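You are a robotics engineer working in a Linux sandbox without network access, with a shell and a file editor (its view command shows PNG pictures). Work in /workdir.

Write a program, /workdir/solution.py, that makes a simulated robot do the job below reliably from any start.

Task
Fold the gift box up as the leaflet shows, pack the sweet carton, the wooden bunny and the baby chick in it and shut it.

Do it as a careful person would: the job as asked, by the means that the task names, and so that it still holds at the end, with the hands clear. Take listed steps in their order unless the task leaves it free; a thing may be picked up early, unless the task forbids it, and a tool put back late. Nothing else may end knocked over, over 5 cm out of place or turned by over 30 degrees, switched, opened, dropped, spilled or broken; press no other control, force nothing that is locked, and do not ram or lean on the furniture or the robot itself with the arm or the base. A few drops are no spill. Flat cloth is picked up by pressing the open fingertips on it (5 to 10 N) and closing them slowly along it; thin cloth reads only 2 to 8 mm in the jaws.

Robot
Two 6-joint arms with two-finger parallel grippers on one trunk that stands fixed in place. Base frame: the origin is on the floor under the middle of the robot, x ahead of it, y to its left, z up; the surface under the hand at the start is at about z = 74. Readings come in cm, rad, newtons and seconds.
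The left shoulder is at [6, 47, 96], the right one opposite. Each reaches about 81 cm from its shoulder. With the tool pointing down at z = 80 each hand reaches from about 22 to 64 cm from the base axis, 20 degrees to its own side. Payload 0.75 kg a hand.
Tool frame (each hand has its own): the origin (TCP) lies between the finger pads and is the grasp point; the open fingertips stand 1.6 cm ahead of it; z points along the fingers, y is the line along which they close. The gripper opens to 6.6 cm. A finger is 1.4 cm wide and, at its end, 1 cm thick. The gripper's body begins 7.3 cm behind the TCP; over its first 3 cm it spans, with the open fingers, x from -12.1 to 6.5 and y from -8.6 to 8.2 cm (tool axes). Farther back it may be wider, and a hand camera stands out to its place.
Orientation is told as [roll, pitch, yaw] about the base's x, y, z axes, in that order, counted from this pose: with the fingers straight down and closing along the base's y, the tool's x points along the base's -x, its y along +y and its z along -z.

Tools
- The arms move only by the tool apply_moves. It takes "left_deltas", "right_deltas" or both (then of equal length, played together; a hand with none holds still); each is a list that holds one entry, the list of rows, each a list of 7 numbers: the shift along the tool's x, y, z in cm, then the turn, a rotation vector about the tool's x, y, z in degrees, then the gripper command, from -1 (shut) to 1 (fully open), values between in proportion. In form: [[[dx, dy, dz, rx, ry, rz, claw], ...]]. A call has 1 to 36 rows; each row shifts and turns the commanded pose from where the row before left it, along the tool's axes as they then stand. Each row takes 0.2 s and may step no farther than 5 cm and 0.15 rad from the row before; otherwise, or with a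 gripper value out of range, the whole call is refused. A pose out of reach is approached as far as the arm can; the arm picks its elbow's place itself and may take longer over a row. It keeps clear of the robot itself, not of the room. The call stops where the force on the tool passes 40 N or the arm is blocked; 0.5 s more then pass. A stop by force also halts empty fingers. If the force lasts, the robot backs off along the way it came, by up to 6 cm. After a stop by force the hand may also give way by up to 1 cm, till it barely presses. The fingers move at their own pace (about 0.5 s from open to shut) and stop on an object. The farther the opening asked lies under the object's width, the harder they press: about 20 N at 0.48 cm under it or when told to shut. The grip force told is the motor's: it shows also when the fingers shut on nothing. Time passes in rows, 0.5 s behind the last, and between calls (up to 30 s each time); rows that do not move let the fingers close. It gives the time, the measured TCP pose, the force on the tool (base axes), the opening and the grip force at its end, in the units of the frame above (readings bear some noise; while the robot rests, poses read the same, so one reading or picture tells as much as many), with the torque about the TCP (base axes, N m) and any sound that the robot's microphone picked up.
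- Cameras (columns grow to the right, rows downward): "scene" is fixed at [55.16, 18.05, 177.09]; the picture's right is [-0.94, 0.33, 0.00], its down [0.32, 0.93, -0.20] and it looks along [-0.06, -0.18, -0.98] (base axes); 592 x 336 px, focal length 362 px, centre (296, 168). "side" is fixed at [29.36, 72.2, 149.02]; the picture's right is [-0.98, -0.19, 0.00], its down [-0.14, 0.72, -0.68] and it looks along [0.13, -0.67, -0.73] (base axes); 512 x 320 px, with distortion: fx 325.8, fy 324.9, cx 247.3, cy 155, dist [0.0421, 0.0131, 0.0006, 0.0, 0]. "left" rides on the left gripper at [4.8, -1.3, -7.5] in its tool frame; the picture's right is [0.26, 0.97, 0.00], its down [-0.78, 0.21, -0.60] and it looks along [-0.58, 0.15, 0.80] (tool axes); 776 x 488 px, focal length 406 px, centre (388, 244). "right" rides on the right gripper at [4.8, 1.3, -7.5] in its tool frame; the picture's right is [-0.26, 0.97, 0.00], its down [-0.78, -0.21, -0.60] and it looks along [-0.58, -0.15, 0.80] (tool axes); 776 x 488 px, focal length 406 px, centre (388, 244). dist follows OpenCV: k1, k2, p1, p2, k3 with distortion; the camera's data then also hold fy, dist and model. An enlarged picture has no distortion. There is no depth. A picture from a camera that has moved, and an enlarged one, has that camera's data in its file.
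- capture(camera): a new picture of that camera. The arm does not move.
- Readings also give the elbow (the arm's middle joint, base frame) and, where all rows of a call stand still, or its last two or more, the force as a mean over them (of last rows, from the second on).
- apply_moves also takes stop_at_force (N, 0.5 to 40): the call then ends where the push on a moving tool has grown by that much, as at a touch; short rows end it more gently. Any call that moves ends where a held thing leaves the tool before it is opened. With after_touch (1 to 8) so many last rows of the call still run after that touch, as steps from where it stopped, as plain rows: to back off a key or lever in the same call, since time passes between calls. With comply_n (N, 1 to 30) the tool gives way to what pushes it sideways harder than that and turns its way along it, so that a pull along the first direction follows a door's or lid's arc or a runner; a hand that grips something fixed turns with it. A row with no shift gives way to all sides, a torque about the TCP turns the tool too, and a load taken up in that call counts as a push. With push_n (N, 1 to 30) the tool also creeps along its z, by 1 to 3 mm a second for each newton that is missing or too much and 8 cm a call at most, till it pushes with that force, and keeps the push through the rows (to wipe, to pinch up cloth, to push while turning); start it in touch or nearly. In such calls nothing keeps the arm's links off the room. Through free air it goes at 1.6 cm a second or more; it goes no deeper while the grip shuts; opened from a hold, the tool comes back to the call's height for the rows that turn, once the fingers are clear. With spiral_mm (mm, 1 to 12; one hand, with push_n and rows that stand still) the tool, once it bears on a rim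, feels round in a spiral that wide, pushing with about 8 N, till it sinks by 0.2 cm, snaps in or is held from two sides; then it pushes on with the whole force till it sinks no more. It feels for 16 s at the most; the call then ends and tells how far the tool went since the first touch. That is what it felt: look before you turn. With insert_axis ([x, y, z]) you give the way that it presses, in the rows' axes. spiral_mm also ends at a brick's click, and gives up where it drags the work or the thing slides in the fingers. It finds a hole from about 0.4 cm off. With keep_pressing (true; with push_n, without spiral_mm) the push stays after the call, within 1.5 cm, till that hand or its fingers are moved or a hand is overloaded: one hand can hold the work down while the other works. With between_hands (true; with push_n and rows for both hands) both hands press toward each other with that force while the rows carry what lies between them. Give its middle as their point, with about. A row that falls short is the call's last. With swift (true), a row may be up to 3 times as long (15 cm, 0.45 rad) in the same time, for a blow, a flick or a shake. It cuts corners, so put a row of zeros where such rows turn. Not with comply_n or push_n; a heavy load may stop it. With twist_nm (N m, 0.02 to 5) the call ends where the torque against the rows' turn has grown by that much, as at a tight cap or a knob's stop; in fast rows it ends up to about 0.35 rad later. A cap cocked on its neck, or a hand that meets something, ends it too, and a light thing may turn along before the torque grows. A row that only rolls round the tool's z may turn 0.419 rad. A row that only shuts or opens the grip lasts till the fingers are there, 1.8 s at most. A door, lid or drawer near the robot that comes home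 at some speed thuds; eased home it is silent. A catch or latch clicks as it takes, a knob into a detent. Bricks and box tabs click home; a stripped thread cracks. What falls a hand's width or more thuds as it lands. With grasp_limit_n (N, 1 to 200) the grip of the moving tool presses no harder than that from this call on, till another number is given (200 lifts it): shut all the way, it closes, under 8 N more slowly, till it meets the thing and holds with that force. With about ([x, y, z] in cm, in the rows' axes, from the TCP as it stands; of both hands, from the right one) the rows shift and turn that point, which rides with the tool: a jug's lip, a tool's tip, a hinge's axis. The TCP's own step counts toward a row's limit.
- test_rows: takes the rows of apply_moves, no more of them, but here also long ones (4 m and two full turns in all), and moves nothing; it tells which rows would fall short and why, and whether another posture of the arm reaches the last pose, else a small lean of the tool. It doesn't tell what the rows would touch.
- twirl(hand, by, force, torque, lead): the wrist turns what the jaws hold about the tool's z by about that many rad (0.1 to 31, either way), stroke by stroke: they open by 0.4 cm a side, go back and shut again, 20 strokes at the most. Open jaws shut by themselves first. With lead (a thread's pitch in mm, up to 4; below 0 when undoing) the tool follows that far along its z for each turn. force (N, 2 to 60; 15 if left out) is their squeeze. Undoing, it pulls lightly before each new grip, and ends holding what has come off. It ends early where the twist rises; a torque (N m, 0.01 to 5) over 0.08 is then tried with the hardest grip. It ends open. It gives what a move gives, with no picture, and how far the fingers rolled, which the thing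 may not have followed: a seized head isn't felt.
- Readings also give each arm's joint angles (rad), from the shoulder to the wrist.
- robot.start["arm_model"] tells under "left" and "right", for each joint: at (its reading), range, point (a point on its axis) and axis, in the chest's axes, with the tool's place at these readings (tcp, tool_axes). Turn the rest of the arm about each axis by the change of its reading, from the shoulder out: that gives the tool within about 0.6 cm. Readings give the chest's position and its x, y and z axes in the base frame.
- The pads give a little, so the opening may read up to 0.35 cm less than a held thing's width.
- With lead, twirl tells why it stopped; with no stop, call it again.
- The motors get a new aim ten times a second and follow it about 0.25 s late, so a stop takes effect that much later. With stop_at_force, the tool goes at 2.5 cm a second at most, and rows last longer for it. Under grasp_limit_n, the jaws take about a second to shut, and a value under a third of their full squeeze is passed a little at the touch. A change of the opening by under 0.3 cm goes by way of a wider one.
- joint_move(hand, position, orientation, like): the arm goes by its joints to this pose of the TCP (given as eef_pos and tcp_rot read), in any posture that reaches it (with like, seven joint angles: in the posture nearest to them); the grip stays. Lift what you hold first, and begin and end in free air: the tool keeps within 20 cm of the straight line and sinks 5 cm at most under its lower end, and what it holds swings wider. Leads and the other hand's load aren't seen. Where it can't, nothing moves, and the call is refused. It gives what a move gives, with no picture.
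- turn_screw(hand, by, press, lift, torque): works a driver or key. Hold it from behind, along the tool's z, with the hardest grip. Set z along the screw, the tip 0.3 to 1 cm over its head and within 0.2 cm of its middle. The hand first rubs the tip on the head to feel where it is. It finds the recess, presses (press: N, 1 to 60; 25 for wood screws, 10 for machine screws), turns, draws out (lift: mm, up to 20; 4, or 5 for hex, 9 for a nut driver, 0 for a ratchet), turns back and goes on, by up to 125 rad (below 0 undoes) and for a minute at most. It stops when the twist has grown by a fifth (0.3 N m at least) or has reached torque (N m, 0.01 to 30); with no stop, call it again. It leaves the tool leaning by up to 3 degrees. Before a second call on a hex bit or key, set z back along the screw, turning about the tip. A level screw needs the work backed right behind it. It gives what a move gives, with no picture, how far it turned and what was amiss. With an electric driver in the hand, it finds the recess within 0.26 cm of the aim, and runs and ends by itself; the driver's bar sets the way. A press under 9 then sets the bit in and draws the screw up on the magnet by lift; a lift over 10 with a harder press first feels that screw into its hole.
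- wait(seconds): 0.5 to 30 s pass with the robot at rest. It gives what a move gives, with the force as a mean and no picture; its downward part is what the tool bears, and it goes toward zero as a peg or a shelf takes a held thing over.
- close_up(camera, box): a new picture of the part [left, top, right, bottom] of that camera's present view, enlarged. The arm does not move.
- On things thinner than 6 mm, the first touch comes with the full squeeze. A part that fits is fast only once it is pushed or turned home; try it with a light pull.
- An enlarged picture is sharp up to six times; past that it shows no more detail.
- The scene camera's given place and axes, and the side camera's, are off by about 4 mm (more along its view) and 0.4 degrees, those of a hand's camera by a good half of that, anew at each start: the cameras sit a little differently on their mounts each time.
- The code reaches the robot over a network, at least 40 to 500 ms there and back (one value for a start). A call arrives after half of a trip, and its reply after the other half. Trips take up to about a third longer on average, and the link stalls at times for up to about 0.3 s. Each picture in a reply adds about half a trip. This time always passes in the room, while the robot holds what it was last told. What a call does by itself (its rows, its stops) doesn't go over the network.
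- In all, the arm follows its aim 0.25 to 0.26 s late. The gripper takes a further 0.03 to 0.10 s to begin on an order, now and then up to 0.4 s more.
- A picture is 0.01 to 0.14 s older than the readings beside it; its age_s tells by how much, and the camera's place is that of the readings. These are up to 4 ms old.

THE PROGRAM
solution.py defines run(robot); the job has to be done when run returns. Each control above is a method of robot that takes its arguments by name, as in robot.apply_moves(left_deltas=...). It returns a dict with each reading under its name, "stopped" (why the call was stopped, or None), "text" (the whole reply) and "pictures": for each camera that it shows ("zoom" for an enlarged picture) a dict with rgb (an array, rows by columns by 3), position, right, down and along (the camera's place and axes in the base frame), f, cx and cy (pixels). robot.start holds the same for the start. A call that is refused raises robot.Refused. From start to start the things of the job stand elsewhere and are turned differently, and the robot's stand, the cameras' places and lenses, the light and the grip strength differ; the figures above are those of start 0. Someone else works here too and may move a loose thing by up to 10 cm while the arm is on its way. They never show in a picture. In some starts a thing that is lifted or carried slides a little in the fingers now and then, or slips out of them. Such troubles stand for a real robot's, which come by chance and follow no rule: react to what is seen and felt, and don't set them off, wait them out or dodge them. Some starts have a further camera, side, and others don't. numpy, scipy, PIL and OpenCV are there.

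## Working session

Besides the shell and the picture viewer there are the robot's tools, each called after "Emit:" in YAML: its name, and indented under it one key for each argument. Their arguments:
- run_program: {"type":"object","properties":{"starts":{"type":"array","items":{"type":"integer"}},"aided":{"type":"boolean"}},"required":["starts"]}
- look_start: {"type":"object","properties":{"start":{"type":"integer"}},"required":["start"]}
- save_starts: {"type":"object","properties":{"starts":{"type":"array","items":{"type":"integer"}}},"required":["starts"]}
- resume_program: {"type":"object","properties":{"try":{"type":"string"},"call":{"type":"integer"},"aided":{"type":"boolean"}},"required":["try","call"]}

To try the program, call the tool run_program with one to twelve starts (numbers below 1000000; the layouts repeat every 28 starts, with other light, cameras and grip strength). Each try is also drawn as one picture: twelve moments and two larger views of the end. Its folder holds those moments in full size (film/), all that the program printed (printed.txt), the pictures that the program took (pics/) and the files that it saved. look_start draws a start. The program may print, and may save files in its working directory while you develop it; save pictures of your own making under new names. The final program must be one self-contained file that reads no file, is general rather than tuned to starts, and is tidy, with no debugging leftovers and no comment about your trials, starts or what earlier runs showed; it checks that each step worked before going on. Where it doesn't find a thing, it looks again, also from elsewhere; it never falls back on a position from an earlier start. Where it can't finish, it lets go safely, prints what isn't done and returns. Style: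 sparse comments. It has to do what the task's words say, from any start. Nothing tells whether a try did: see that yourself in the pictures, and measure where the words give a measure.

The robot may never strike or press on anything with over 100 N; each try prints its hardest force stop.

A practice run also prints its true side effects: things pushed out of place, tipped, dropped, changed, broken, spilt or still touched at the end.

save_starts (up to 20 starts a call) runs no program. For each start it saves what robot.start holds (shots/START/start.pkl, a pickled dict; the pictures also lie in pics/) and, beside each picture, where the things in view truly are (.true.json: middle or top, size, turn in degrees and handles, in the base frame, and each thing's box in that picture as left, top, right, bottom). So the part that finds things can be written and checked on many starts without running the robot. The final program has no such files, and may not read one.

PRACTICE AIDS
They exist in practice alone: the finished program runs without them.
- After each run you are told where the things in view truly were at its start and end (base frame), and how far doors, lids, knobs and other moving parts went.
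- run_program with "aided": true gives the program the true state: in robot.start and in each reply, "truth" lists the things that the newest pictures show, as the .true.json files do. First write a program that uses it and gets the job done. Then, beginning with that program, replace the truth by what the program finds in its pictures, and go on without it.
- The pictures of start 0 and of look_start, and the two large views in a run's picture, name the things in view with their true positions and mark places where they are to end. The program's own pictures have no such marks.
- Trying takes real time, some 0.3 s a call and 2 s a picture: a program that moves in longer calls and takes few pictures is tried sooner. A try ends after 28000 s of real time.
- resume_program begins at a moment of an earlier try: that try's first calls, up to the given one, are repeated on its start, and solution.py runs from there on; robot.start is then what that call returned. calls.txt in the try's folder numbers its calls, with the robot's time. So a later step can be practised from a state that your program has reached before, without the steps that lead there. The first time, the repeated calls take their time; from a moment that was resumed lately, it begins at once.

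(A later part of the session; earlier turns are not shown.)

```bash
cd /workdir && sed -n 262,290p m_task.py; cat m_job.py
```

```text
    def square_back(self, h):
        """Pulls the back wall upright by its ear."""
        name = f"{h} back ear"
        boxes = [self.box.folded({"back": a, name: 90}) for a in (self.box["back"], 90)]

        def pose(box, tilt, camera, back=0):
            R = self.stance(h, 90 - box["back"] - tilt, 0, camera)
            return box.point([8.4, SIDE[h] * (EAR_AT + 3.6), 0], name) - back * R[:, 2], R

        def plan(*option):
            return [(way(*pose(box, *option), grip_of(2)), box, (name, f"{h} front ear")) for box in boxes]

        def act(*option):
            self.travel(h, *pose(boxes[0], *option, 5), grip_of(3))
            self.move(h, way(*pose(boxes[0], *option), speed=6), *[way(grip=-1)] * 4)
            self.move(h, way(*pose(boxes[1], *option), push=-4 * Z, speed=2), *[way(push=-4 * Z)] * 15)
            self.move(h, way(), *[way(grip=grip_of(3))] * 3, way(*pose(boxes[1], *option, 5), speed=8))
            return {"back": 85, name: 90}
        return Step(h, plan, [(45, 0), (38, 180)], (6, 0), act, self.on_front(OTHER[h]))

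    def rolled(self, h, outer, over):
        top = min(0.7 * over, 90)
        return self.box.folded({f"{h} outer": outer, f"{h} top": top, f"{h} inner": over - top})

    def lift_side(self, h):
        """Bends a side flap's free end up by its edge."""
        inward, edge = self.along(h, 0, -1, 0), -self.box.vector(X)

from m_task import *

# ---------------------------------------------------------------- the job
FLOOR = [(x, y) for x in (-5.5, 0, 5.5, 10) for y in (-9, -4.5, 0, 4.5, 9)]
LEFT_FLAP, RIGHT_FLAP = ([(x, s * y) for x in (-5.5, 0, 5.5) for y in (13, 17, 21.5)] for s in (1, -1))
# for each stage of the work: the ranges of x, y, yaw and distance from the right shoulder in which the arms do well, and the table that it needs
PLACES = {
    "front wall": ([(41.5, 43.5), (7, 15), (-12, 2), (0, 69)], FLOOR + LEFT_FLAP + RIGHT_FLAP + [(-13.3, 3.5), (-13.3, -3.5)] + [(-11, y) for y in (-12, -6, 0, 6, 12)]),
    "right side": ([(33, 42), (6, 14), (-5, 10), (0, 67)], FLOOR + LEFT_FLAP + RIGHT_FLAP + [(0, -23.8)]),
    "rest": ([(33, 38), (-1, 8), (8, 16), (0, 58.5)], FLOOR + LEFT_FLAP + [(0, 23.8)] + [(x, -13) for x in (-4, 2, 8)]),
}


class Job(Folder):
    def __init__(self, robot):
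        super().__init__(robot)
        self.held = None
        self.tries = Counter()
        self.clicked = Counter()
        self.cleared = self.packed = False
        self.tray_home = None

    def better_place(self, stage):
        """Where the box had better stand for a stage of the work, or None if it stands well enough."""
        (ranges, spots), now = map(np.array, PLACES[stage]), self.box.state[:3]
        places = np.r_[[now], grid(np.arange(26, 48, 0.5), np.arange(-6, 25), np.arange(-20, 25, 4))]
        figures = np.c_[places, np.linalg.norm(places[:, :2] - self.arms["right"].shoulder[:2], axis=1)]
        cost = (((figures - np.clip(figures, *ranges.T)) / [1.5, 3, 10, 2.5]) ** 2).sum(1) + 0.002 * (((places - now) / [1, 1, 3]) ** 2).sum(1)
        c, s = polar(places[:, 2:])
        x, y = places[:, :1] + c * spots[:, 0] - s * spots[:, 1], places[:, 1:2] + s * spots[:, 0] + c * spots[:, 1]
        free = map_coordinates(self.free, [(x - TABLE_X[0, 0]) / CELL, (y - TABLE_Y[0, 0]) / CELL], order=1)
        for gift in self.gifts.values():
            if not self.inside(gift):
                free = np.minimum(free, np.hypot(x - gift.foot[0], y - gift.foot[1]) - 4)
        cost += 8 * (np.maximum(1.1 - free, 0) ** 2).sum(1) + 0.2 * np.maximum(2.5 - free.min(1), 0)
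        return places[cost.argmin()] if cost[0] > cost.min() + 0.7 else None

    def take_hold(self, g, hold, grasp):
        (p, R, grip, *_), touched = hold.plan(*grasp)
        back = -5 * R[:, 2] if hold.pinch else 1.2 * Z
        self.travel(g, p + hold.entry + back, R, grip)
        self.settle(g, 0.3)
        self.confirm()
        self.move(g, way(p + hold.entry, speed=5), *[way(grip=-1)] * (4 * hold.pinch), way(p, push=-hold.force / 2 * Z), way(push=-hold.force * Z))
        self.held = g, hold.kind, touched, [way(), *[way(grip=grip)] * (3 * hold.pinch), way(p + back, speed=6)]

    def holds(self, h):
        return bool(self.held) and self.held[0] == h

    def let_go(self):
        if self.held:
            (g, _, _, release), self.held = self.held, None
            self.move(g, *release)
            self.watch(g)

    def look(self, folds):
        """Updates the box from new pictures. folds: the creases that were worked on, with their likely folds, or None for any."""
        before = self.box
        self.box, share = self.see(folds)
        if share > 0.7 and np.linalg.norm(self.box.state[:2] - before.state[:2]) < 2.5:
            return
        best = self.box, share
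        for _ in range(2):
            self.box = before
            best = max(best, self.search(folds), key=lambda found: found[1])
            self.box, share = best
            if share > 0.6:
                return
            self.parked = {}
            self.stand_back(True)
        if share < 0.45:
            raise Stuck("the box is not to be made out")

    def perform(self, hands, make):
        """Does a step with the hand that has room for it, the other one holding the box meanwhile. make(hand) gives the step."""
        if self.held and OTHER[self.held[0]] in hands:
            step = make(OTHER[self.held[0]])
            if step.hold and step.hold.kind == self.held[1]:
                room, option, _ = self.choose(step, borne=self.held[2])
                if room > 0.1:
                    return step.act(*option)
        self.let_go()
        choices = []
        for step in map(make, hands):
            if not step.hold:
                self.rest(OTHER[step.h])
            choices.append((*self.choose(step, step.hold), step))
            if choices[-1][0] > 0.6:
                break
        room, option, grasp, step = max(choices, key=lambda choice: choice[0])
        if room < -1:
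            raise Failed("there is no room to work")
        if step.hold:
            self.watch(step.h)
            self.take_hold(OTHER[step.h], step.hold, grasp)
            self.look({})
            if not self.held:
                raise Failed("the box is not held")
            step = make(step.h)
            step.seeds = option[None]
            option = self.choose(step)[1]
        else:
            self.rest(OTHER[step.h])
        return step.act(*option)

    def wanting(self, name, wish, least):
        return self.box[name] < (wish if self.tries[f"fold the {name}"] < 2 else least)

    def overfold(self, name, first):
        """How far to push a crease so that it springs back to square."""
        return min(self.bent[name] + (89 - self.box[name]) / 0.6, 168) if name in self.bent else first

    def moving(self, stage):
        place = self.better_place(stage) if self.tries[f"move the box for the {stage}"] < 2 else None
        return place is not None and (f"move the box for the {stage}", HANDS, lambda h: self.carry(h, place))

    def clearing(self):
        """A tray that lies on the blank is shifted off it, by as little as will do."""
        if self.cleared:
            return None
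        if self.tray_home is not None:
            self.take_stock()
        (now, half), card = self.tray, box_cloud(self.box)[:, :3]
        if self.tray_home is None:
            self.tray_home = now
        self.cleared = outside_tray(card, now, half).min() > -0.3 or self.tries["shift the tray"] >= 3
        if not self.cleared:
            near = np.r_[card, self.room[self.room[:, 2] < TABLE + 0.1, :3]]
            near = near[outside_tray(near, now, half) < 8]
            home = self.tray_home + Z * 90 * round((now[2] - self.tray_home[2]) / 90)
            moves = [m for m in grid(*[np.arange(-4, 4.1, 0.5)] * 2, np.arange(-12, 13, 4)) if math.hypot(*m[:2]) < 3.7]
            move = min(moves, key=lambda m: ((m / [5, 5, 25]) ** 2).sum() + 4 * max(1.3 - outside_tray(near, home + m, half).min(), 0) ** 2)
            return "shift the tray", HANDS[::-1], lambda h: self.shift_tray(h, home + move)

    def walls(self):
        box = self.box
        if box["back"] < 9:
            return "lift the back wall", HANDS, self.lift_back
        if box["back"] < 62:
            return "raise the back wall", HANDS, lambda h: self.bend_back(h, 88 if box["back"] < 40 else 138)
        if box["front"] < 30:
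            return self.moving("front wall") or ("lift the front wall", HANDS, self.lift_front)
        if "front" not in self.bent and self.bent.get("back", 0) < 150:
            return "fold the back", HANDS, lambda h: self.bend_back(h, 152)
        if self.wanting("front", 76, 68):
            return "fold the front", HANDS, lambda h: self.bend_front(h, self.overfold("front", 147))
        if all(box[f"{h} outer"] < 8 and box.over(h) < 12 for h in HANDS) and (move := self.moving("right side")):
            return move
        for side in HANDS:
            for wall, angle in (("back", 148), ("front", 152)):
                if self.wanting(name := f"{side} {wall} ear", 78, 65):
                    return f"fold the {name}", [side], lambda h: self.fold_ear(h, wall, self.overfold(name, angle))
        if abs(box["back"] - 88) > 5.5 and self.tries["square the back wall"] < 2:
            return "square the back wall", ["right"], self.square_back

    def sides(self):
        box = self.box
        for h in HANDS[::-1]:
            if box[f"{h} outer"] < 25 and box.over(h) < 15:
                return (h == "left" and self.moving("rest")) or (f"lift the {h} side", [h], self.lift_side)
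            if box[f"{h} outer"] < 25:
                return f"raise the {h} side", [h], self.raise_side
            if box[f"{h} outer"] < 80 or box.over(h) < 155:
                if box.over(h) < 76 and self.tries[f"crease the {h} side"] < 3:
                    return f"crease the {h} side", [h], self.crease_side
                return f"roll the {h} side in", [h], self.roll_side
            if self.clicked[h] < 2 and self.tries[f"click the {h} side home"] < 2:
                return f"click the {h} side home", [h], self.click_side

    def packing(self):
        if self.packed:
            return None
        self.let_go()
        for h in HANDS:
            self.rest(h)
        self.find_gifts()
        for name in GIFTS:
            if name not in self.gifts:
                raise Stuck(f"the {name} is not to be seen")
            if not self.inside(self.gifts[name]):
                self.note({}, but=name)
                return self.moving("rest") or (f"pack the {name}", HANDS[::-1], lambda h: self.pack(h, self.gifts[name]))
        self.packed = True

    def lid(self):
        box = self.box
        if box["back"] + box["lid"] < 125:
            for side in HANDS:
                if self.wanting(name := f"{side} wing", 85, 80):
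                    return f"fold the {name}", [side], lambda h: self.fold_wing(h, self.overfold(name, 152))
            if self.wanting("tuck", 45, 30):
                return "fold the tuck", ["right"], lambda h: self.fold_tuck(h, 95)
        if box["back"] + box["lid"] < 172:
            return "shut the lid", ["right"], self.shut_lid

    def next_step(self):
        """What is to be done next: its name, the hands that can do it, and what makes the step for a hand."""
        begun = any(self.box[f"{h} outer"] > 25 for h in HANDS)
        return self.clearing() or (not begun and self.walls()) or self.sides() or self.packing() or self.lid()

    def stand_back(self, failed):
        """Takes the hands that are not holding the box aside; after a failure both, the way that they have come."""
        for _ in range(4):
            with suppress(Failed):
                for h in HANDS:
                    if failed and not self.holds(h):
                        self.back_out(h)
                if failed:
                    self.let_go()
                for h in HANDS:
                    if h not in self.parked and not self.holds(h):
                        self.watch(h)
                return
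            failed = True
        raise Stuck("the hands can't get clear")

    def work(self):
        for _ in range(90):
            clicks, folds = self.clicks, None
            try:
                if not (todo := self.next_step()):
                    return self.let_go()
                name, hands, make = todo
                self.tries[name] += 1
                self.attempt = self.tries[name]
                if self.attempt > 9:
                    raise Stuck(f"could not {name}")
                folds = self.perform(hands, make)
                for arm in self.arms.values():
                    arm.shy = 0.0
                self.clicked[hands[0]] += self.clicks - clicks
                if self.clicked[hands[0]] >= 2:
                    self.locked |= dict(zip(side_wall(hands[0]), (90, 88, 92, 90, 90)))
            except Failed:
                self.carrying = False
            self.stand_back(folds is None)
            self.look(folds)
        raise Stuck("too much went wrong")

    def left_to_do(self):
        if not self.box:
            return "all of it"
        folded = all(self.box[f"{h} outer"] > 80 and self.box.over(h) > 155 for h in HANDS)
        loose = [f"pack the {name}" for name in GIFTS if name not in self.gifts or not self.inside(self.gifts[name])]
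        return ", ".join(["fold the box up"] * (not folded) + loose + ["shut the lid"])

    def give_up(self):
        """Opens the fingers and takes both hands clear."""
        with suppress(Failed, Stuck, self.robot.Refused):
            self.stand_back(True)
        for h in HANDS:
            with suppress(Failed, self.robot.Refused):
                self.move(h, way(grip=1))
                self.rest(h)


def run(robot):
    job = Job(robot)
    try:
        job.calibrate()
        job.work()
    except (Failed, Stuck, robot.Refused) as reason:
        job.give_up()
        print(f"Stopped: {reason}. Not done: {job.left_to_do()}.")
```

```bash
cd /workdir && cat m_plan.py m_motion.py; cat p10.py
```

```text
from m_cal import *

# ---------------------------------------------------------------- choosing stances


def polar(angle):
    return np.cos(np.radians(angle)), np.sin(np.radians(angle))


def bear(R, n, gap=0.0):
    """How far the fingertips reach from their middle in that direction."""
    return 0.7 * abs(R[:, 0] @ n) + (1.0 + gap / 2) * abs(R[:, 1] @ n)


class Options:
    """A family of ways to do something: plan(*numbers) for numbers around the seeds."""

    def __init__(self, plan, seeds, spread):
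        self.plan, self.seeds, self.spread = plan, np.array(seeds, float), np.array(spread, float)


class Hold(Options):
    """Ways to hold the box while the other hand works: by a pinch or a touch, and with a force downward. The hold is taken at a shift of entry."""

    def __init__(self, kind, plan, seeds, spread, force, pinch=False, entry=0):
        super().__init__(plan, seeds, spread)
        self.kind, self.force, self.pinch, self.entry = kind, force, pinch, entry


class Step(Options):
    """Ways for a hand to do a piece of work: act(*numbers) does it and gives the creases that it has worked on, with their likely folds."""

    def __init__(self, h, plan, seeds, spread, act, hold=None):
        super().__init__(plan, seeds, spread)
        self.h, self.act, self.hold = h, act, hold


class Planner(Eyes):
    attempt = 1

    def at(self, h, x, y, z):
        """A place by the box, with y toward that hand's side and z from the table."""
        return self.box.point([x, SIDE[h] * y, z - CARD / 2])

    def along(self, h, x, y, z):
        return self.box.vector([x, SIDE[h] * y, z])

    def stance(self, h, ahead, out, camera):
        """Tool axes that lean toward the lid and to the hand's own side, its camera turned inward from the lid; degrees."""
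        z = -unit(self.along(h, np.tan(np.radians(ahead)), np.tan(np.radians(out)), 1))
        c, s = polar(camera)
        return tool_axes(z, cross(self.along(h, c, -s, 0), z))

    def rooms(self, h, stages, held, borne, clouds):
        """The room that the hand has at each stage, and the other hand where it holds the box meanwhile.

        A stage is a waypoint, the box as it then stands and the panels that the fingers may touch."""
        def cloud(box, touched):
            key = (box.state.tobytes(), touched)
            if key not in clouds:
                clouds[key] = np.r_[self.things, box_cloud(box, touched)]
            return clouds[key]

        arm, other = self.arms[h], self.arms[OTHER[h]]
        rest, borne = (held[0][:3], held[1]) if held else ((*other.goal, other.grip), borne)
        q, miss, bent = other.posture(*rest[:2])
        if held:
            yield min(ease(other, q, miss), leeway(other, *held[0][:4]))
        beside, before = arm_cloud(other, *rest), None
        for stage in stages:
            if stage is None:
                before = None
                continue
            point, box, touched = stage
            q, miss, elbow = arm.posture(*point[:2])
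            yield ease(arm, q, miss) if before is None or np.abs(q - before).max() < 2.5 else -2
            yield clearance(arm, *point[:3], np.r_[cloud(box, touched), beside], elbow)
            before = q
            if borne:
                yield clearance(other, *rest, cloud(box, borne), bent)

    def choose(self, work, hold=None, borne=(), tries=250):
        """The room that the best numbers found for a step and for the other hand's hold leave, and these numbers.

        Where that hand holds the box already, borne names the panels that it touches."""
        h, n, clouds, rng = work.h, len(work.spread), {}, np.random.default_rng(self.attempt)
        seeds = [np.r_[a, b] for a in work.seeds for b in (hold.seeds if hold else [[]])]
        spread = np.r_[work.spread, hold.spread if hold else []]

        def worth(option, floor=-np.inf):
            total = 0.0
            for room in self.rooms(h, work.plan(*option[:n]), hold and hold.plan(*option[n:]), borne, clouds):
                total -= max(1.2 - room, 0) ** 2
                if total < floor:
                    break
            return total

        best = (-np.inf,)
        for score, k in sorted(((worth(seed), k) for k, seed in enumerate(seeds)), reverse=True)[:3]:
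            step = np.zeros(len(spread))
            for i in range(tries):
                if score + 0.03 * step @ step > -0.15:
                    break
                trial = step + rng.normal(size=len(step)) * (rng.random(len(step)) < 3 / len(step)) * (0.8, 0.25)[i % 2]
                cost = 0.03 * trial @ trial
                if (value := worth(seeds[k] + trial * spread, score + cost) - cost) > score:
                    step, score = trial, value
            if score > best[0]:
                best = (score, seeds[k] + step * spread)
            if best[0] > -1:
                break
        option = best[1]
        room = min(self.rooms(h, work.plan(*option[:n]), hold and hold.plan(*option[n:]), borne, clouds))
        return room, option[:n], option[n:]
from m_room import *
from m_track import *

# ---------------------------------------------------------------- motion
OTHER = {"left": "right", "right": "left"}
SIDE = {"left": 1, "right": -1}


def way(p=None, R=None, grip=None, push=(0, 0, 0), speed=None):
    """A waypoint: the fingertips' place, the tool's axes, the grip, the force that the tool is to exert, and cm/s."""
    return p, R, grip, np.asarray(push, float), speed


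def ease(arm, q, miss):
    """How far a posture is from the joints' limits, a stretched elbow and a straight wrist, on the scale of a clearance."""
    inside = np.minimum(q - arm.limits[:, 0], arm.limits[:, 1] - q).min()
    return min(8 * inside - 1.2, 40 * inside - 2.5, 8 * (q[2] - 0.35), 10 * abs(q[4]) - 2) - 2 * miss


class Motion:
    def __init__(self, robot):
        self.robot = robot
        self.arms = {h: Arm(h, robot.start) for h in HANDS}
        self.reply = robot.start
        self.box = None
        self.carrying = False
        self.trail = {h: [] for h in HANDS}
        self.clicks = 0
        self.things = np.zeros((0, 4), np.float32)

    def call(self, name, **args):
        r = self.reply = getattr(self.robot, name)(**args)
        if "left_eef_pos" in r:
            for arm in self.arms.values():
                arm.read(r)
        self.clicks += r["text"].count("click")
        return r

    def steps(self, arm, points, start=None):
        """Cuts waypoints into one step (true joint angles, grip, force) for each row."""
        q, grip, push = start or (arm.q_goal + arm.offset, arm.grip, arm.push)
        a = (*arm.fk(q), grip, push, 15)
        out = []
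        for w in points:
            b = [old if new is None else new for old, new in zip(a, way(*w))]
            v = rotvec(b[1] @ a[1].T)
            n = max(1, int(np.ceil(max(np.linalg.norm(b[0] - a[0]) / (0.2 * b[4]), np.linalg.norm(v) / 0.1, np.linalg.norm(b[3] - a[3]) / 9) - 1e-3)))
            for t in np.arange(1, n + 1) / n:
                q, miss = arm.ik(a[0] + (b[0] - a[0]) * t, rot(v * t) @ a[1], q)
                if miss > 0.05:
                    raise Failed(f"the {arm.name} hand can't reach {np.round(b[0], 1)}")
                out.append((q, a[2] + (b[2] - a[2]) * t, a[3] + (b[3] - a[3]) * t))
            a = b
        return out

    def rows(self, arm, steps):
        rows, states = [], []
        q0, (p0, R0), lead, jaws = arm.q_goal, arm.sent, arm.lead, arm.grip
        for q, grip, push in steps:
            q = q - arm.offset
            lag, sag = arm.slack(q, push)
            lead = np.clip(lead + 5 * (q - q0), -lag, lag)
            p, R = arm.fk(q + lead - sag)
            shift, v = R0.T @ (p - TIP * R[:, 2] - p0) + TIP * Z, rotvec(R0.T @ R)
            shift, v = shift / max(1, np.linalg.norm(shift) / 4.95), v / max(1, np.linalg.norm(v) / 0.148)
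            R = R0 @ rot(v)
            p = p0 + R0 @ (shift - TIP * Z) + TIP * R[:, 2]
            if abs(grip - jaws) > 0.1 or abs(grip) > 0.999:
                jaws = float(np.clip(grip, -1, 1))
            rows.append([*map(float, shift), *map(float, np.degrees(v)), jaws])
            q0, p0, R0 = q, p, R
            states.append((q, lead, (p, R), jaws, push))
        return rows, states

    def play(self, plans, **args):
        """Runs steps, the same number for each hand. Card that springs from a finger does not end the move."""
        while n := min(36, *map(len, plans.values())):
            held = {h: (arm.q_goal + arm.offset, arm.grip, arm.push) for h, arm in self.arms.items() if arm.push.any()}
            parts = {h: self.rows(self.arms[h], steps[:n]) for h, steps in plans.items()}
            r = self.call("apply_moves", **{h + "_deltas": [rows] for h, (rows, _) in parts.items()}, **args)
            if row := re.search(r"row (\d+)", r["stopped"] or ""):
                n = min(n, max(int(row[1]), 1))
            for h, (_, states) in parts.items():
                arm = self.arms[h]
                arm.q_goal, arm.lead, arm.sent, arm.grip, arm.push = states[n - 1]
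                self.trail[h] += plans[h][:n]
            short = [h for h in plans if f"{h} hand out of reach" in r["text"]]
            for h in HANDS if r["stopped"] else short:
                self.arms[h].reset()
            if short:
                self.arms[short[0]].shy = min(self.arms[short[0]].shy + 0.5, 1.0)
                raise Failed(f"the {short[0]} hand fell short")
            if r["stopped"] and (self.carrying or "left the tool" not in r["stopped"]):
                raise Failed(r["stopped"])
            plans = {h: steps[n - bool(r["stopped"]):] for h, steps in plans.items()}
            if r["stopped"]:
                plans = {h: [step] * min(map(len, plans.values())) for h, step in held.items()} | plans

    def move(self, h, *points, **args):
        self.play({h: self.steps(self.arms[h], points)}, **args)

    def press(self, h, force):
        """Corrects the push of a hand that is in touch by what it reads."""
        arm = self.arms[h]
        self.move(h, way(push=arm.push + force + arm.force))

    def wait(self, seconds):
        self.call("wait", seconds=seconds)

    def back_out(self, h):
        """Takes a hand back along the way that it has come since it left free air."""
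        trail = [(q, grip, np.zeros(3)) for q, grip, _ in self.trail[h][::-1]]
        for skipped in (0, 4, 12, max(len(trail) - 1, 0)):
            with suppress(Failed):
                self.play({h: trail[skipped:] + trail[-1:] * 2}, grasp_limit_n=200)
                break
        self.trail[h] = []

    def obstacles(self, h):
        other = self.arms[OTHER[h]]
        return np.concatenate([self.things, arm_cloud(other, *other.goal, other.grip)] + ([box_cloud(self.box)] if self.box else []))

    def swing(self, arm, q0, q1, grip):
        """Steps from one posture to another, by the joints."""
        t = np.linspace(0, 1, 30)
        poses = [arm.fk(q0 + (q1 - q0) * s) for s in t]
        cost = np.cumsum([0] + [max(np.linalg.norm(b[0] - a[0]) / 4.0, np.linalg.norm(rotvec(b[1] @ a[1].T)) / 0.12, np.abs(q1 - q0).max() / 29 / 0.2)
                                for a, b in zip(poses, poses[1:])]) + 1e-6 * t
        marks = np.r_[np.linspace(0, cost[-1], 2 + int(cost[-1]))[1:-1], np.maximum(cost[-1] - np.array([0.35, 0.08]), cost[-1] * 0.6), cost[-1]]
        return [(q0 + (q1 - q0) * s, grip, np.zeros(3)) for s in np.interp(np.sort(marks), cost, t)]

    def route(self, h, p, R, grip, load=0):
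        """Steps through free air to that pose, by the first of some detours that keeps clear of everything."""
        arm = self.arms[h]
        cloud = self.obstacles(h)
        q0, (q1, miss) = arm.q_goal + arm.offset, arm.ik(p, R, arm.posture(p, R)[0])
        if miss > 0.02:
            raise Failed(f"the {h} hand can't reach {np.round(p, 1)}")

        def room_at(q):
            tip, axes, P, _ = arm.chain(q)
            return min(clearance(arm, tip, axes, grip_of(load) if load else grip, cloud, P[2], load > 0), tip[2] - TABLE), tip

        ends = [(q0, *arm.fk(q0)), (q1, p, R)]
        room = [min(room_at(q)[0], 2.0) - 0.1 for q, _, _ in ends]
        rng = np.random.default_rng(0)
        # a detour leads from either end back along the tool, to the hand's own side, up and toward the robot
        detours = [(0, 0, 0, 0), (0, 0, 6, 0), (6, 0, 0, 0), (5, 0, 8, 0), (10, 0, 0, 0), (0, 10, 6, 0), (3, 12, 5, 4), (5, 0, 16, 0), (6, 14, 12, 0), (6, 22, 16, 0)]
        detours = [np.array([d, d]) for d in detours]
        best = (-np.inf, None, None)
        for i in range(70):
            detour = detours[i] if i < len(detours) else best[2] + rng.normal(size=(2, 4)) * [3, 6, 4, 3] * (rng.random((2, 4)) < 0.5)
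            vias = [arm.ik(e - back * A[:, 2] + [-near, SIDE[h] * aside, up], A, q)[0] for (q, e, A), (back, aside, up, near) in zip(ends, detour) if i]
            path = [q0, *vias, q1]
            legs = [self.swing(arm, a, b, grip) for a, b in zip(path, path[1:])]
            steps = [s for leg in legs[:-1] for s in leg[:-3] + leg[-1:]] + legs[-1]
            margin = np.inf
            for q, _, _ in steps:
                near, tip = room_at(q)
                need = min(2.0, *(r + 0.25 * np.linalg.norm(tip - e[1]) for r, e in zip(room, ends)))
                margin = min(margin, near - need)
                if margin < best[0]:
                    break
            if margin > best[0]:
                best = (margin, steps, detour)
            if best[0] > -0.02 * i:
                break
        if best[0] < -1.2:
            raise Failed(f"the {h} hand has no free way to {np.round(p, 1)}")
        return best[1]

    def travel(self, h, p, R, grip=None, load=0):
        arm = self.arms[h]
        grip = arm.grip if grip is None else grip
        if grip < arm.grip:
            self.play({h: [(arm.q_goal + arm.offset, grip, np.zeros(3))]})
        steps = self.route(h, p, R, arm.grip, load)
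        steps[-3:] = [(q, grip, push) for q, _, push in steps[-3:]]
        self.trail[h] = []
        self.play({h: steps})
        self.trail[h] = steps[-1:]
        arm.learn()

    def settle(self, h, within=0.15):
        arm = self.arms[h]
        for _ in range(3):
            if np.linalg.norm(arm.pose[0] - arm.goal[0]) < within:
                break
            q, arm.q_goal = arm.q_goal + arm.offset, arm.q.copy()
            self.play({h: [(q, arm.grip, np.zeros(3))]})
            arm.learn()
from dev import *
BASE=dict(lean0=-4,down=0,yaw=0,dt=0,prof=(2,9),P=4.2,wing=0)
VAR=dict(A={},B=dict(lean0=-9),C=dict(down=5),D=dict(yaw=7),E=dict(dt=12),F=dict(dt=-9),G=dict(prof=(3,-2)),H=dict(prof=(1.5,20)),I=dict(wing=1),J=dict(P=6.5))
def trial(M,h,tilt,key):
    v=BASE|VAR[key];P=v['P'];tilt=tilt+v['dt']
    g=OTHER[h];M.box=flat_box(*true_box(M).state[:3]);box=M.box;y0=box.state[2]
    inward,ahead=M.along(h,0,-1,0),box.vector(X)
    def pose(a):
        c,s=polar(a);ce,se=polar(a+min(a/4,3))
        R=turn(box.vector([ce,0,se]),-SIDE[h]*np.interp(a,(0,v['prof'][0],10,20,36),(v['lean0'],v['prof'][1],max(14,v['prof'][1]),max(16,v['prof'][1]),35)))@turn(Z,SIDE[h]*v['yaw'])@M.stance(h,-tilt,0,0)
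        return M.at(h,WIDE+17.7*c,7.84,17.7*s)-R[:,1]*np.sign(R[:,1]@inward)+0.7*R[:,0]*np.sign(R[:,0]@ahead),R
    A1,A2,A3=(.5,1.2,2,3),(6,10,15),(10,6)
    if v['wing']:
        inward=M.along(h,-.942,-.337,0);edge=M.along(h,-.337,.942,0)
        def pose(a):
            c,s=polar(a)
            return rim_stance(M.at(h,11.35+8.85*c,11.45,8.85*s),inward,edge,7,np.interp(a,(0,6,17),(-4,10,16)),v['cam'])
        arm=M.arms[h]
        def ez(cam):
            v['cam']=cam;return min(ease(arm,*arm.posture(*pose(a))[:2]) for a in(0,17))
        e=ez(max((1,-1),key=ez))
        if e<-1: log('\n I no reach %.1f'%e,end='');return
        A1,A2,A3=(2,4,6),(11,15),(11,6)
    def st():
        t=true_box(M);return '%.0f/%.0f'%(t['back'],t['lid'])
    M.attempt=1;log('\n '+key,end=' ')
    n=M.robot.n;error,P=M.catch_edge(h,*pose(0),inward,P-3.6);log('c%d'%(M.robot.n-n),end=' ')
    if v['down']: M.move(h,way(push=P*inward-(v['down']+1.5)*Z))
    M.brace(g,-cross(pose(0)[0]-M.arms[g].pose[0],P*inward)[2]/100*0.7)
    log('e',box.R[0].T@error*10,'r',np.degrees(box.R[0].T@rotvec(M.arms[h].pose[1]@pose(0)[1].T)),st(),end=' | ')
    arc=lambda *A:[way(pose(a)[0]+error,pose(a)[1],push=P*inward,speed=12) for a in A]
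    M.move(h,*arc(*A1));log(st(),end=' | ');M.move(h,*arc(*A2));log(st(),'y%.0f'%(true_box(M).state[2]-y0),end=' | ')
    M.move(h,*arc(*A3));M.brace(g,0)
    M.move(h,way(),way(arc(6)[0][0]-2.5*inward+Z));log('end',st(),end='')
def probe(M):
    for rnd in range(2):
        M.box=flat_box(*true_box(M).state[:3]);ch=[]
        for step in map(M.lift_back,HANDS):
            ch.append((*M.choose(step,step.hold),step))
            if ch[-1][0]>.6: break
        room,option,grasp,step=max(ch,key=lambda c:c[0]);h=step.h;log(option,grasp,end='')
        M.watch(h);M.take_hold(OTHER[h],step.hold,grasp)
        for i in range(10):
            if time.time()>LIMIT[0]: return
            try: trial(M,h,option[0],'ABCDEFGHIJ'[(i*(1,3)[rnd]+START)%10])
            except Failed as e:
                log('FAILED',str(e)[:50],end='');M.arms[OTHER[h]].twist=0;M.stand_back(True);M.take_hold(OTHER[h],M.on_floor(OTHER[h]),grasp)
        M.let_go();M.watch(h)
```

```bash
cd /workdir && cat dev.py mk; cat m_cal.py
```

```text
import pickle, time, copy, traceback, os
os.environ['OMP_NUM_THREADS']=os.environ['OPENBLAS_NUM_THREADS']='1'
from m_job import *
cv2.setNumThreads(1)
np.set_printoptions(precision=1,suppress=True,linewidth=200)
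SEEN=set();T0=time.time();LIMIT=[1e12];PROBE=[]
START=int(os.getcwd().split('start')[-1]) if 'start' in os.getcwd() else -1
class Spy:
    def __init__(s,robot,n=0):
        s.r=robot;s.start=robot.start;s.Refused=robot.Refused;s.n=n;s.truth={};s.fresh=set();s.t=0;s.last={}
        s.take(robot.start)
    def take(s,r):
        s.t=r.get('time_s',s.t)
        for t in r.get('truth') or []: s.truth[t['name']]=t;s.fresh.add(t['name'])
    def __getattr__(s,k):
        if k.startswith('__'): raise AttributeError(k)
        def f(**a):
            s.n+=1
            r=getattr(s.r,k)(**a); s.take(r)
            return r
        return f
def log(*a,f='log.txt',**k):
    with open(f,'a') as o: print(*a,file=o,**k)
def vlog(*a,**k): log(*a,f='verbose.txt',**k)
def both(*a,**k): log(*a,**k);vlog(*a,**k)
def tkey(n): return 'gift box '+{'front':'front wall','back':'back wall','tuck':'tuck flap'}.get(n,n.replace('outer','outer wall').replace('inner','inner wall').replace('top','wall top').replace('wing','lid wing'))
def abbr(n): return ''.join(w[0] for w in n.split()).upper()+('' if ' ' in n else n[1])
def to_cal(M,p):
    a,b,(dy,)=M.frame;return turn(Z,dy)@(np.array(p,float)-[*a,0])+[*b,0]
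def true_box(M):
    T=M.robot.truth;b=T['gift box']
    return Box([*to_cal(M,b['centre'])[:2],b['yaw']+90+M.frame[2][0]]+[T[tkey(n)]['now'] if tkey(n) in T else M.box[n] for n in NAMES[1:]])
def short(M,state=None,key='a'):
    T=M.robot.truth;last=M.robot.last.setdefault(key,{});out=[]
    if state is None:
        if 'gift box' not in T: return ''
        state=true_box(M).state;b=T['gift box'];ex=[b['centre'][2],b['tilt']]
    else: ex=[74.1,0]
    for n,v in zip(NAMES[1:],state[3:]):
        if abs(v-last.get(n,0))>1.5: last[n]=v;out.append(abbr(n)+f'{v:.0f}')
    v=np.r_[state[:3],ex]
    if np.abs((v-last.get('box',0))/[.25,.25,1.5,.25,1.5]).max()>1: last['box']=v;out.append('box(%.1f %.1f %.0f'%tuple(v[:3])+(' z%.1f t%.0f)'%tuple(v[3:]) if v[3]>74.25 or v[4]>1 else ')'))
    for k in('sweet carton','wooden bunny','baby chick'):
        if k in T and key=='v':
            t=T[k];v=np.r_[to_cal(M,t['centre']),t['yaw'],t['tilt']]
            if k in last and np.abs((v-last[k])/[.3,.3,.3,5,5]).max()>1:
                out.append(k.split()[1]+'(%.1f %.1f %.1f %.0f t%.0f)'%(*Box(state).local(v[:3]),v[3]-state[2],v[4]));last[k]=v
            last.setdefault(k,v)
    return ' '.join(out)
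def pack_view(v): return dict(png=cv2.imencode('.png',v.picture['rgb'])[1],f=v.f,cx=v.centre[0],cy=v.centre[1],pose=(v.p,v.R))
def unpack_view(d):
    p=dict(d,rgb=cv2.imdecode(d['png'],1));v=View(p,d['gains'] if 'gains' in d else balance(p),d['pose']);v.rgb=p['rgb'];return v
class Dev(Job):
    aided=False
    frame=((0,0),(0,0),(0,))
    def ckpt(s):
        s.vs=None;rb,rp=s.robot,s.reply;s.robot=s.reply=None;lens=s.lens;s.lens=copy.copy(lens)
        s.lens.__dict__={k:v for k,v in lens.__dict__.items() if k in('f','centre','size','p','R')}
        pickle.dump((s,rb.n,rb.truth),open(f'ck_{rb.n}.pkl','wb'));s.robot,s.reply=rb,rp
    def move(s,h,*p,**a):
        try: super().move(h,*p,**a)
        finally:
            arm=s.arms[h];heard=' '.join(l for l in s.reply.get('text','').split('\n') if 'heard' in l)[:80]
            vlog('  ',s.robot.n,h[0],'%.1f %.1f %.2f'%tuple(s.box.local(arm.pose[0])+[0,0,.1]),'e %.1f %.1f %.1f'%tuple(s.box.R[0].T@(arm.pose[0]-arm.goal[0])),'f %.0f %.0f %.0f'%tuple(arm.force),'g%.1f'%arm.gap,short(s,key='v'),heard)
    def call(s,name,**a):
        r=super().call(name,**a)
        if 'out of reach' in r.get('text',''): both(' [SHORT',s.robot.n,[l[:300] for l in r['text'].split('\n') if 'out of reach' in l],']',end='')
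        for l in r.get('text','').split('\n'):
            k=re.sub(r'[-\d., ]+','',l)[:60]
            if k not in SEEN: SEEN.add(k);log(s.robot.n,l[:300],f='lines.txt')
        if r.get('stopped'): both(' [STOP',s.robot.n,r['stopped'][:70]+']',end='')
        return r
    def travel(s,h,*p,**a):
        super().travel(h,*p,**a)
        if s.box and (t:=short(s,key='v')): vlog('  ',s.robot.n,h[0],'travel',t)
    def choose(s,work,hold=None,**k):
        r=super().choose(work,hold,**k);vlog('   chose',work.h,'%.1f'%r[0],r[1],r[2]);log(' %s%s%.1f'%(work.h[0],'+'*bool(hold),r[0]),end='');return r
    def next_step(s):
        if time.time()>LIMIT[0] or (PROBE and s.box['back']>30): raise Stuck('real time is up')
        s.ckpt();n=s.robot.n;todo=super().next_step()
        if todo: both('\n%d %ds cpu%d %dm'%(n,s.robot.t,time.process_time(),(time.time()-T0)/60),todo[0]+':',end='');vlog()
        return todo
    def perform(s,*a):
        try: return super().perform(*a)
        except Failed as e: both(' FAILED',e,end='');raise
    def record(s,views,prior,folds,kind,seen=None):
        R=s.robot
        if s.aided:
            for y,h in((12,'left'),(-12,'right')):
                if kind=='look' and any(tkey(n) not in R.fresh for n in NAMES[1:] if (h in n or ' ' not in n) and not('ear' in n and s.box.over(h)>150)): s.around(s.box.point([0,y,3]),6)
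        rec=dict(kind=kind,prior=prior,folds=folds,state=true_box(s).state if s.aided else None,fresh=set(R.fresh),truth=copy.deepcopy(R.truth),held=s.held and s.held[:2],
            arms={h:(*a.pose,a.grip,a.q+a.offset) for h,a in s.arms.items()},views=[dict(pack_view(v),gains=s.gains['scene' if v.size[0]==s.lens.size[0] else min(HANDS,key=lambda h:np.linalg.norm(s.arms[h].camera()[0]-v.p))]) for v in views],locked=dict(s.locked),seen=seen,tries=dict(s.tries))
        pickle.dump(rec,open(f'look_{R.n:04d}.pkl','wb'))
    def aim(s,h,gift):
        d=super().aim(h,gift);log(' aim',d,end='');return d
def figs(s):
    b=Box(s);return np.r_[s[:3],b['front'],b['back'],b['back']+b['lid'],b['tuck'],[v for h in HANDS for v in(b[h+' front ear'],b[h+' back ear'],b[h+' wing'],b[h+' outer'],b.over(h))]]
FN='x y yaw Fr Ba Tot Tu LFE LBE LW LO LV RFE RBE RW RO RV'.split()
FP=[[]]*3+[['front'],['back'],['back','lid'],['tuck']]+[[h+' '+p for p in ps] for h in HANDS for ps in(['front ear'],['back ear'],['wing'],['outer'],['top','inner'])]
TOL=np.array([.3,.3,2,6,5,5,8]+[9,9,8,6,9]*2)
class Aided(Dev):
    aided=True
    kind='look'
    def views(s,*a):
        s.robot.fresh=set();s.vs=super().views(*a);return s.vs
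    def see(s,folds):
        box,q=super().see(folds);s.record(s.vs,s.box.state,folds,s.kind,(box.state,q));s.vs=None
        t=true_box(s).state
        bad=['%s %.1f/%.1f'%(n,a,b) for n,a,b,tol,ps in zip(FN,figs(box.state),figs(t),TOL,FP) if abs(a-b)>tol and all(tkey(p) in s.robot.fresh for p in ps)]
        if s.kind=='look': both(' ->',short(s,box.state),end='')
        if q<.7 or bad and s.kind=='look': both(' !q%.2f@%d'%(q,s.robot.n),*bad,'tilt%.0f'%s.robot.truth['gift box']['tilt'] if s.robot.truth['gift box']['tilt']>2 else '',end='')
        vlog();return box,q
    def confirm(s):
        s.kind='confirm'
        try: super().confirm()
        finally: s.kind='look'
    def find_gifts(s):
        n=s.robot.n;super().find_gifts()
        if s.frame[0][0]: both(' {%d pics'%(s.robot.n-n),*['%s(%.1f %.1f|%.1f %.1f t%.0f)'%(k[:2],*s.box.local(g.foot)[:2],*s.box.local(to_cal(s,T['centre']))[:2],T['tilt']) for k,g in s.gifts.items() for T in [t for n_,t in s.robot.truth.items() if n_.endswith(k) and 'goal' not in n_][:1] if s.inside(g) or np.linalg.norm((to_cal(s,T['centre'])-g.foot)[:2])>1.3],'}',end='')
    def calibrate(s):
        super().calibrate();t=true_box(s)
        s.frame=(t.state[:2],s.box.state[:2],(s.box.state[2]-t.state[2],))
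        log('cal',s.box.state[:3],t.state[:3],list(s.gifts),end='')
def go(robot,cls,resume=None,then=None):
    if resume:
        M,n,T=pickle.load(open('/workdir/runs/'+resume,'rb'));M.__class__=cls;M.robot=Spy(robot,n);M.reply=robot.start;M.robot.truth={**T,**M.robot.truth}
    else: M=cls(Spy(robot))
    try:
        if not resume: M.calibrate()
        if then: then(M)
        else: M.work()
        both('\nDONE')
    except Exception as e:
        both('\nEND',e if isinstance(e,(Failed,Stuck)) else traceback.format_exc()[-1200:])
    M.ckpt();both(M.robot.n,'%ds cpu%d'%(M.robot.t,time.process_time()))
#!/bin/bash
# mk CLASS MINUTES [probe starts]
cat > /workdir/solution.py <<F
import sys;sys.path.insert(0,'/workdir')
from dev import *
LIMIT[0]=$(( $(date +%s) + $2 * 60 ))
if START in [$3]: PROBE.append(1)
def run(robot): go(robot,$1)
F
from m_motion import *

# ---------------------------------------------------------------- calibration
VIEWPOINTS = [(45, -10, 0, 33), (10, -15, 25, 33), (45, 10, 15, 30), (85, 5, -10, 33), (110, -15, -25, 33), (60, -25, -25, 30), (30, -20, -15, 36), (0, 5, 30, 30)]
VIEWPOINTS += [(yaw, lean, roll, 35) for lean in (10, 0, 20) for yaw in (60, 30, 90, 5, 115) for roll in (0, 25, -25, 45, -45)]


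def pose_error(a, b):
    return np.r_[a[0] - b[0], cv2.Rodrigues(a[1] @ b[1].T)[0].ravel()]


def adjust(arms, scene, box, sightings):
    """Fits the joints' offsets, the cameras' mounts and the blank's place to camera poses seen in the blank's frame.

    A sighting is (camera, joint readings, pose, covariance). Gives the scene camera's pose and the blank."""
    noise = np.diag([0.03] * 3 + [0.001] * 3) ** 2
    whiten = [np.linalg.inv(np.linalg.cholesky(s[3] + noise)) for s in sightings]
    spread = np.r_[np.tile([0.02, 0.02, 0.03, 0.06, 0.06, 0.06], 2), np.tile([0.15] * 3 + [0.004] * 3, 2), [0.5] * 3, [0.007] * 3, 5, 5, 10]

    def parts(x):
        x = x * spread
        mounts = {h: shifted(arms[h].told_mount, d) for h, d in zip(HANDS, x[12:24].reshape(2, 6))}
        return dict(zip(HANDS, x[:12].reshape(2, 6))), mounts, shifted(scene, x[24:30]), box.state[:3] + x[30:]

    def residuals(x):
        offsets, mounts, fixed, (bx, by, yaw) = parts(x)
        back, out = turn(Z, box.state[2] - yaw), []
        for (name, q, seen, _), W in zip(sightings, whiten):
            p, R = fixed
            if name in arms:
                p, R = arms[name].fk(q + offsets[name])
                p, R = p + R @ mounts[name][0], R @ mounts[name][1]
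            out.append(W @ pose_error((back @ (p - [bx, by, 0]) + [*box.state[:2], 0], back @ R), seen))
        return np.r_[np.concatenate(out), x]

    fit = least_squares(residuals, np.zeros(len(spread)))
    offsets, mounts, fixed, place = parts(least_squares(residuals, fit.x, loss="soft_l1", f_scale=2.0).x)
    for h, arm in arms.items():
        arm.offset, arm.mount = offsets[h], mounts[h]
    return fixed, flat_box(*place)


class Eyes(Motion):
    def __init__(self, robot):
        super().__init__(robot)
        self.gains = {"scene": balance(robot.start["pictures"]["scene"])}
        self.lens = View(robot.start["pictures"]["scene"], self.gains["scene"])
        self.scene = self.lens.p, self.lens.R
        self.free, self.room, self.tray = None, self.things, None
        self.gifts, self.stowed, self.mirages = {}, set(), []
        self.parked, self.locked = {}, {}

    def picture(self, h):
        picture = self.call("capture", camera=h)["pictures"][h]
        return View(picture, self.gains[h] if h in self.gains else balance(picture), self.arms[h].camera())

    def zoom(self, points):
        """An enlarged picture of the scene camera that holds these points."""
        size, uv = self.lens.size, self.lens.project(points, self.scene)
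        lo, hi = uv.min(0) - 6, uv.max(0) + 6
        span = size * np.clip(((hi - lo) / size).max(), 1 / 6, 1)
        lo = np.clip((lo + hi - span) / 2, 0, size - span)
        reply = self.call("close_up", camera="scene", box=[int(round(v)) for v in (*lo, *(lo + span))])
        return View(reply["pictures"]["zoom"], self.gains["scene"], self.scene)

    def overview(self):
        return self.zoom([(x, y, TABLE) for x in (16, 74) for y in (-48, 46)])

    def travel(self, h, *pose, **args):
        self.parked.pop(h, None)
        super().travel(h, *pose, **args)

    def rest(self, h):
        """Takes a hand out of the way and out of the scene camera's view of the table."""
        if self.parked.get(h) != "rest":
            self.travel(h, np.array([24, SIDE[h] * 54, 100.0]), turn(Z, -SIDE[h] * 20) @ DOWN)
            self.parked[h] = "rest"

    def face(self, h, eye, target):
        """Takes a hand's camera to that place and turns it on the target."""
        arm, along = self.arms[h], unit(target - eye)
        right = unit(cross(along, Z))
        R = turn(right, -7) @ np.array([right, cross(along, right), along]).T @ arm.mount[1].T
        self.travel(h, eye - R @ arm.mount[0], R, 1)

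    def watch(self, h):
        """Takes a hand aside, with its camera on the box."""
        if self.parked.get(h) != "watch":
            middle = np.array([*self.box.state[:2], TABLE + 4])
            self.face(h, middle + [max(-5, 26 - middle[0]), SIDE[h] * 30, 24], middle + 2 * X)
            self.parked[h] = "watch"

    def viewpoint(self, h, yaw, lean, roll, distance):
        """A pose from which the hand's camera looks at the blank's middle."""
        arm, s = self.arms[h], SIDE[h]
        R = turn(Z, -s * yaw) @ turn(Y, -lean) @ turn(X, -s * roll) @ DOWN
        aim = R @ arm.mount[1] @ unit([0, -0.15, 1])
        p = self.box.point([5, 0, 0]) - distance * aim - R @ arm.mount[0]
        return p + Z * max(0, TABLE + 12 - p[2]), R

    def sightings(self, h):
        arm, tried, found, gains = self.arms[h], [], [], []
        for spec in VIEWPOINTS:
            p, R = self.viewpoint(h, *spec)
            q, miss, elbow = arm.posture(p, R)
            new = all(np.linalg.norm(q - other) > 0.45 for other in tried)
            if len(found) < 8 and len(tried) < 12 and new and ease(arm, q, miss) > 0 and clearance(arm, p, R, 1, self.things, elbow) > 3:
                tried.append(q)
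                self.travel(h, p, R, 1)
                view = self.picture(h)
                if seen := locate_camera(view, self.box, 100):
                    found.append((h, arm.q.copy(), *seen))
                    gains.append(balance(view.picture))
        if gains:
            self.gains[h] = np.median(gains, 0)
        self.rest(h)
        return found

    def calibrate(self):
        """Finds the blank and learns from it where the hands and cameras truly are."""
        for h in HANDS:
            self.rest(h)
        for _ in range(4):
            self.gains["scene"] = balance(self.overview().picture)
            view = self.overview()
            self.free, self.room, self.tray = survey(view)
            self.things = self.room
            self.box, share = find_blank(view)
            if share < 0.6:
                continue
            before = locate_camera(self.zoom(self.box.point(EDGE_AT)), self.box, 20)
            found = [self.sightings(h) for h in HANDS]
            after = locate_camera(self.zoom(self.box.point(EDGE_AT)), self.box, 20)
            if before and after and min(map(len, found)) > 2 and np.linalg.norm(before[0][0] - after[0][0]) < 1.5:
                self.scene, self.box = adjust(self.arms, self.scene, self.box, [("scene", None, *before), ("scene", None, *after), *found[0], *found[1]])
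                return self.take_stock()
        raise Stuck("the flat box is not to be seen")

    def take_stock(self):
        for h in HANDS:
            self.rest(h)
        self.free, self.room, self.tray = survey(self.overview())
        self.find_gifts()

    def inside(self, gift):
        x, y, _ = self.box.local(gift.foot)
        return abs(x) < WIDE and abs(y) < LONG

    def level(self, p):
        """The height of what a thing at p stands on, or None off the table."""
        i, j = np.round((p[:2] - [TABLE_X[0, 0], TABLE_Y[0, 0]]) / CELL).astype(int)
        if (np.abs(self.box.local(p)[:2]) < [WIDE, LONG]).all():
            return TABLE + CARD
        if np.hypot(*(self.room[self.room[:, 3] > 0, :2] - p[:2]).T).min(initial=9) < 1.2:
            return TABLE + 0.4
        return TABLE if 0 <= i < len(self.free) and 0 <= j < len(self.free[0]) and self.free[i, j] > 0 else None

    def around(self, p, reach):
        return self.zoom([p + [x, y, 0] for x in (-reach, reach) for y in (-reach, reach)])

    def note(self, gifts, but=None):
        self.gifts.update(gifts)
        self.things = np.concatenate([self.room] + [gift.cloud() for name, gift in self.gifts.items() if name != but and not self.inside(gift)])

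    def gift_views(self, wanted):
        """Pictures of where the wanted gifts were, of the tray and the box, from a hand too, and then of the whole table."""
        tray = self.room[self.room[:, 3] > 0, :3]
        places = [tray.mean(0)] * bool(len(tray)) + [self.box.point([0, 0, 0])]
        for name in GIFTS:
            if name in wanted and name in self.gifts:
                yield self.around(self.gifts[name].foot, 7)
        for p in places:
            yield self.around(p, 12)
        for p in places[::-1]:
            with suppress(Failed):
                self.face("right", p + [max(-7, 24 - p[0]), -8, 32], p)
                view = self.picture("right")
                self.rest("right")
                yield view
        for x, y in grid((30, 54), (-32, -7, 18)):
            yield self.around(np.array([x, y, TABLE]), 14)

    def credible(self, gift):
        """A gift that was set down in the box is taken to lie outside it only on good evidence."""
        return gift.name not in self.stowed or self.inside(gift) or (gift.match > 0.78 and all(np.linalg.norm(gift.foot - p) > 3 for p in self.mirages))

    def find_gifts(self):
        wanted = set(GIFTS)
        self.note({name: Gift(name, self.box.point([0, 0, CARD / 2]), 0) for name in self.stowed})
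        for view in self.gift_views(wanted):
            found = {name: gift for name in wanted if (gift := find_gift(view, name, self.level)) and self.credible(gift)}
            self.note(found)
            wanted -= set(found)
            if not wanted:
                break

    def aim(self, h, gift):
        """How far beside its reckoned place the hand's camera sees a gift that it is about to grip."""
        seen = find_gift(self.picture(h), gift.name, self.level)
        turned = seen and gift.name != "chick" and abs((seen.heading - gift.heading + 90) % 180 - 90) > 12
        if not seen or turned or np.linalg.norm(seen.foot - gift.foot) > 1.8:
            self.mirages += [gift.foot] * (not seen)
            self.note({gift.name: seen or gift})
            raise Failed(f"the {gift.name} has moved")
        return seen.foot - gift.foot

    def views(self, margin=3):
        corners = self.box.edges(np.arange(len(EDGE_AT)), np.zeros(len(EDGE_AT)))
        around = np.concatenate([corners + [x, y, 0] for x, y in grid((-margin, margin), (-margin, margin))] + [corners + 3 * Z])
        return [self.zoom(around)] + [self.picture(h) for h in HANDS if self.parked.get(h) == "watch"]

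    def see(self, folds):
        return track([Evidence(view) for view in self.views()], self.box, folds, self.locked)

    def confirm(self):
        """Makes sure that the box has stayed in its place while a hand was on its way."""
        box, share = self.see({})
        if share < 0.45 or (np.abs(box.state - self.box.state)[:3] > [0.7, 0.7, 4]).any():
            raise Failed("the box has moved")

    def search(self, folds):
        """Looks for the box farther off. Gives it and the share of its edges that is found."""
        box = self.box.folded(folds or {})
        self.box = box.placed(find_place([Evidence(self.views(13)[0])], box.state, 12, 20)[:3])
        return self.see(None)
```

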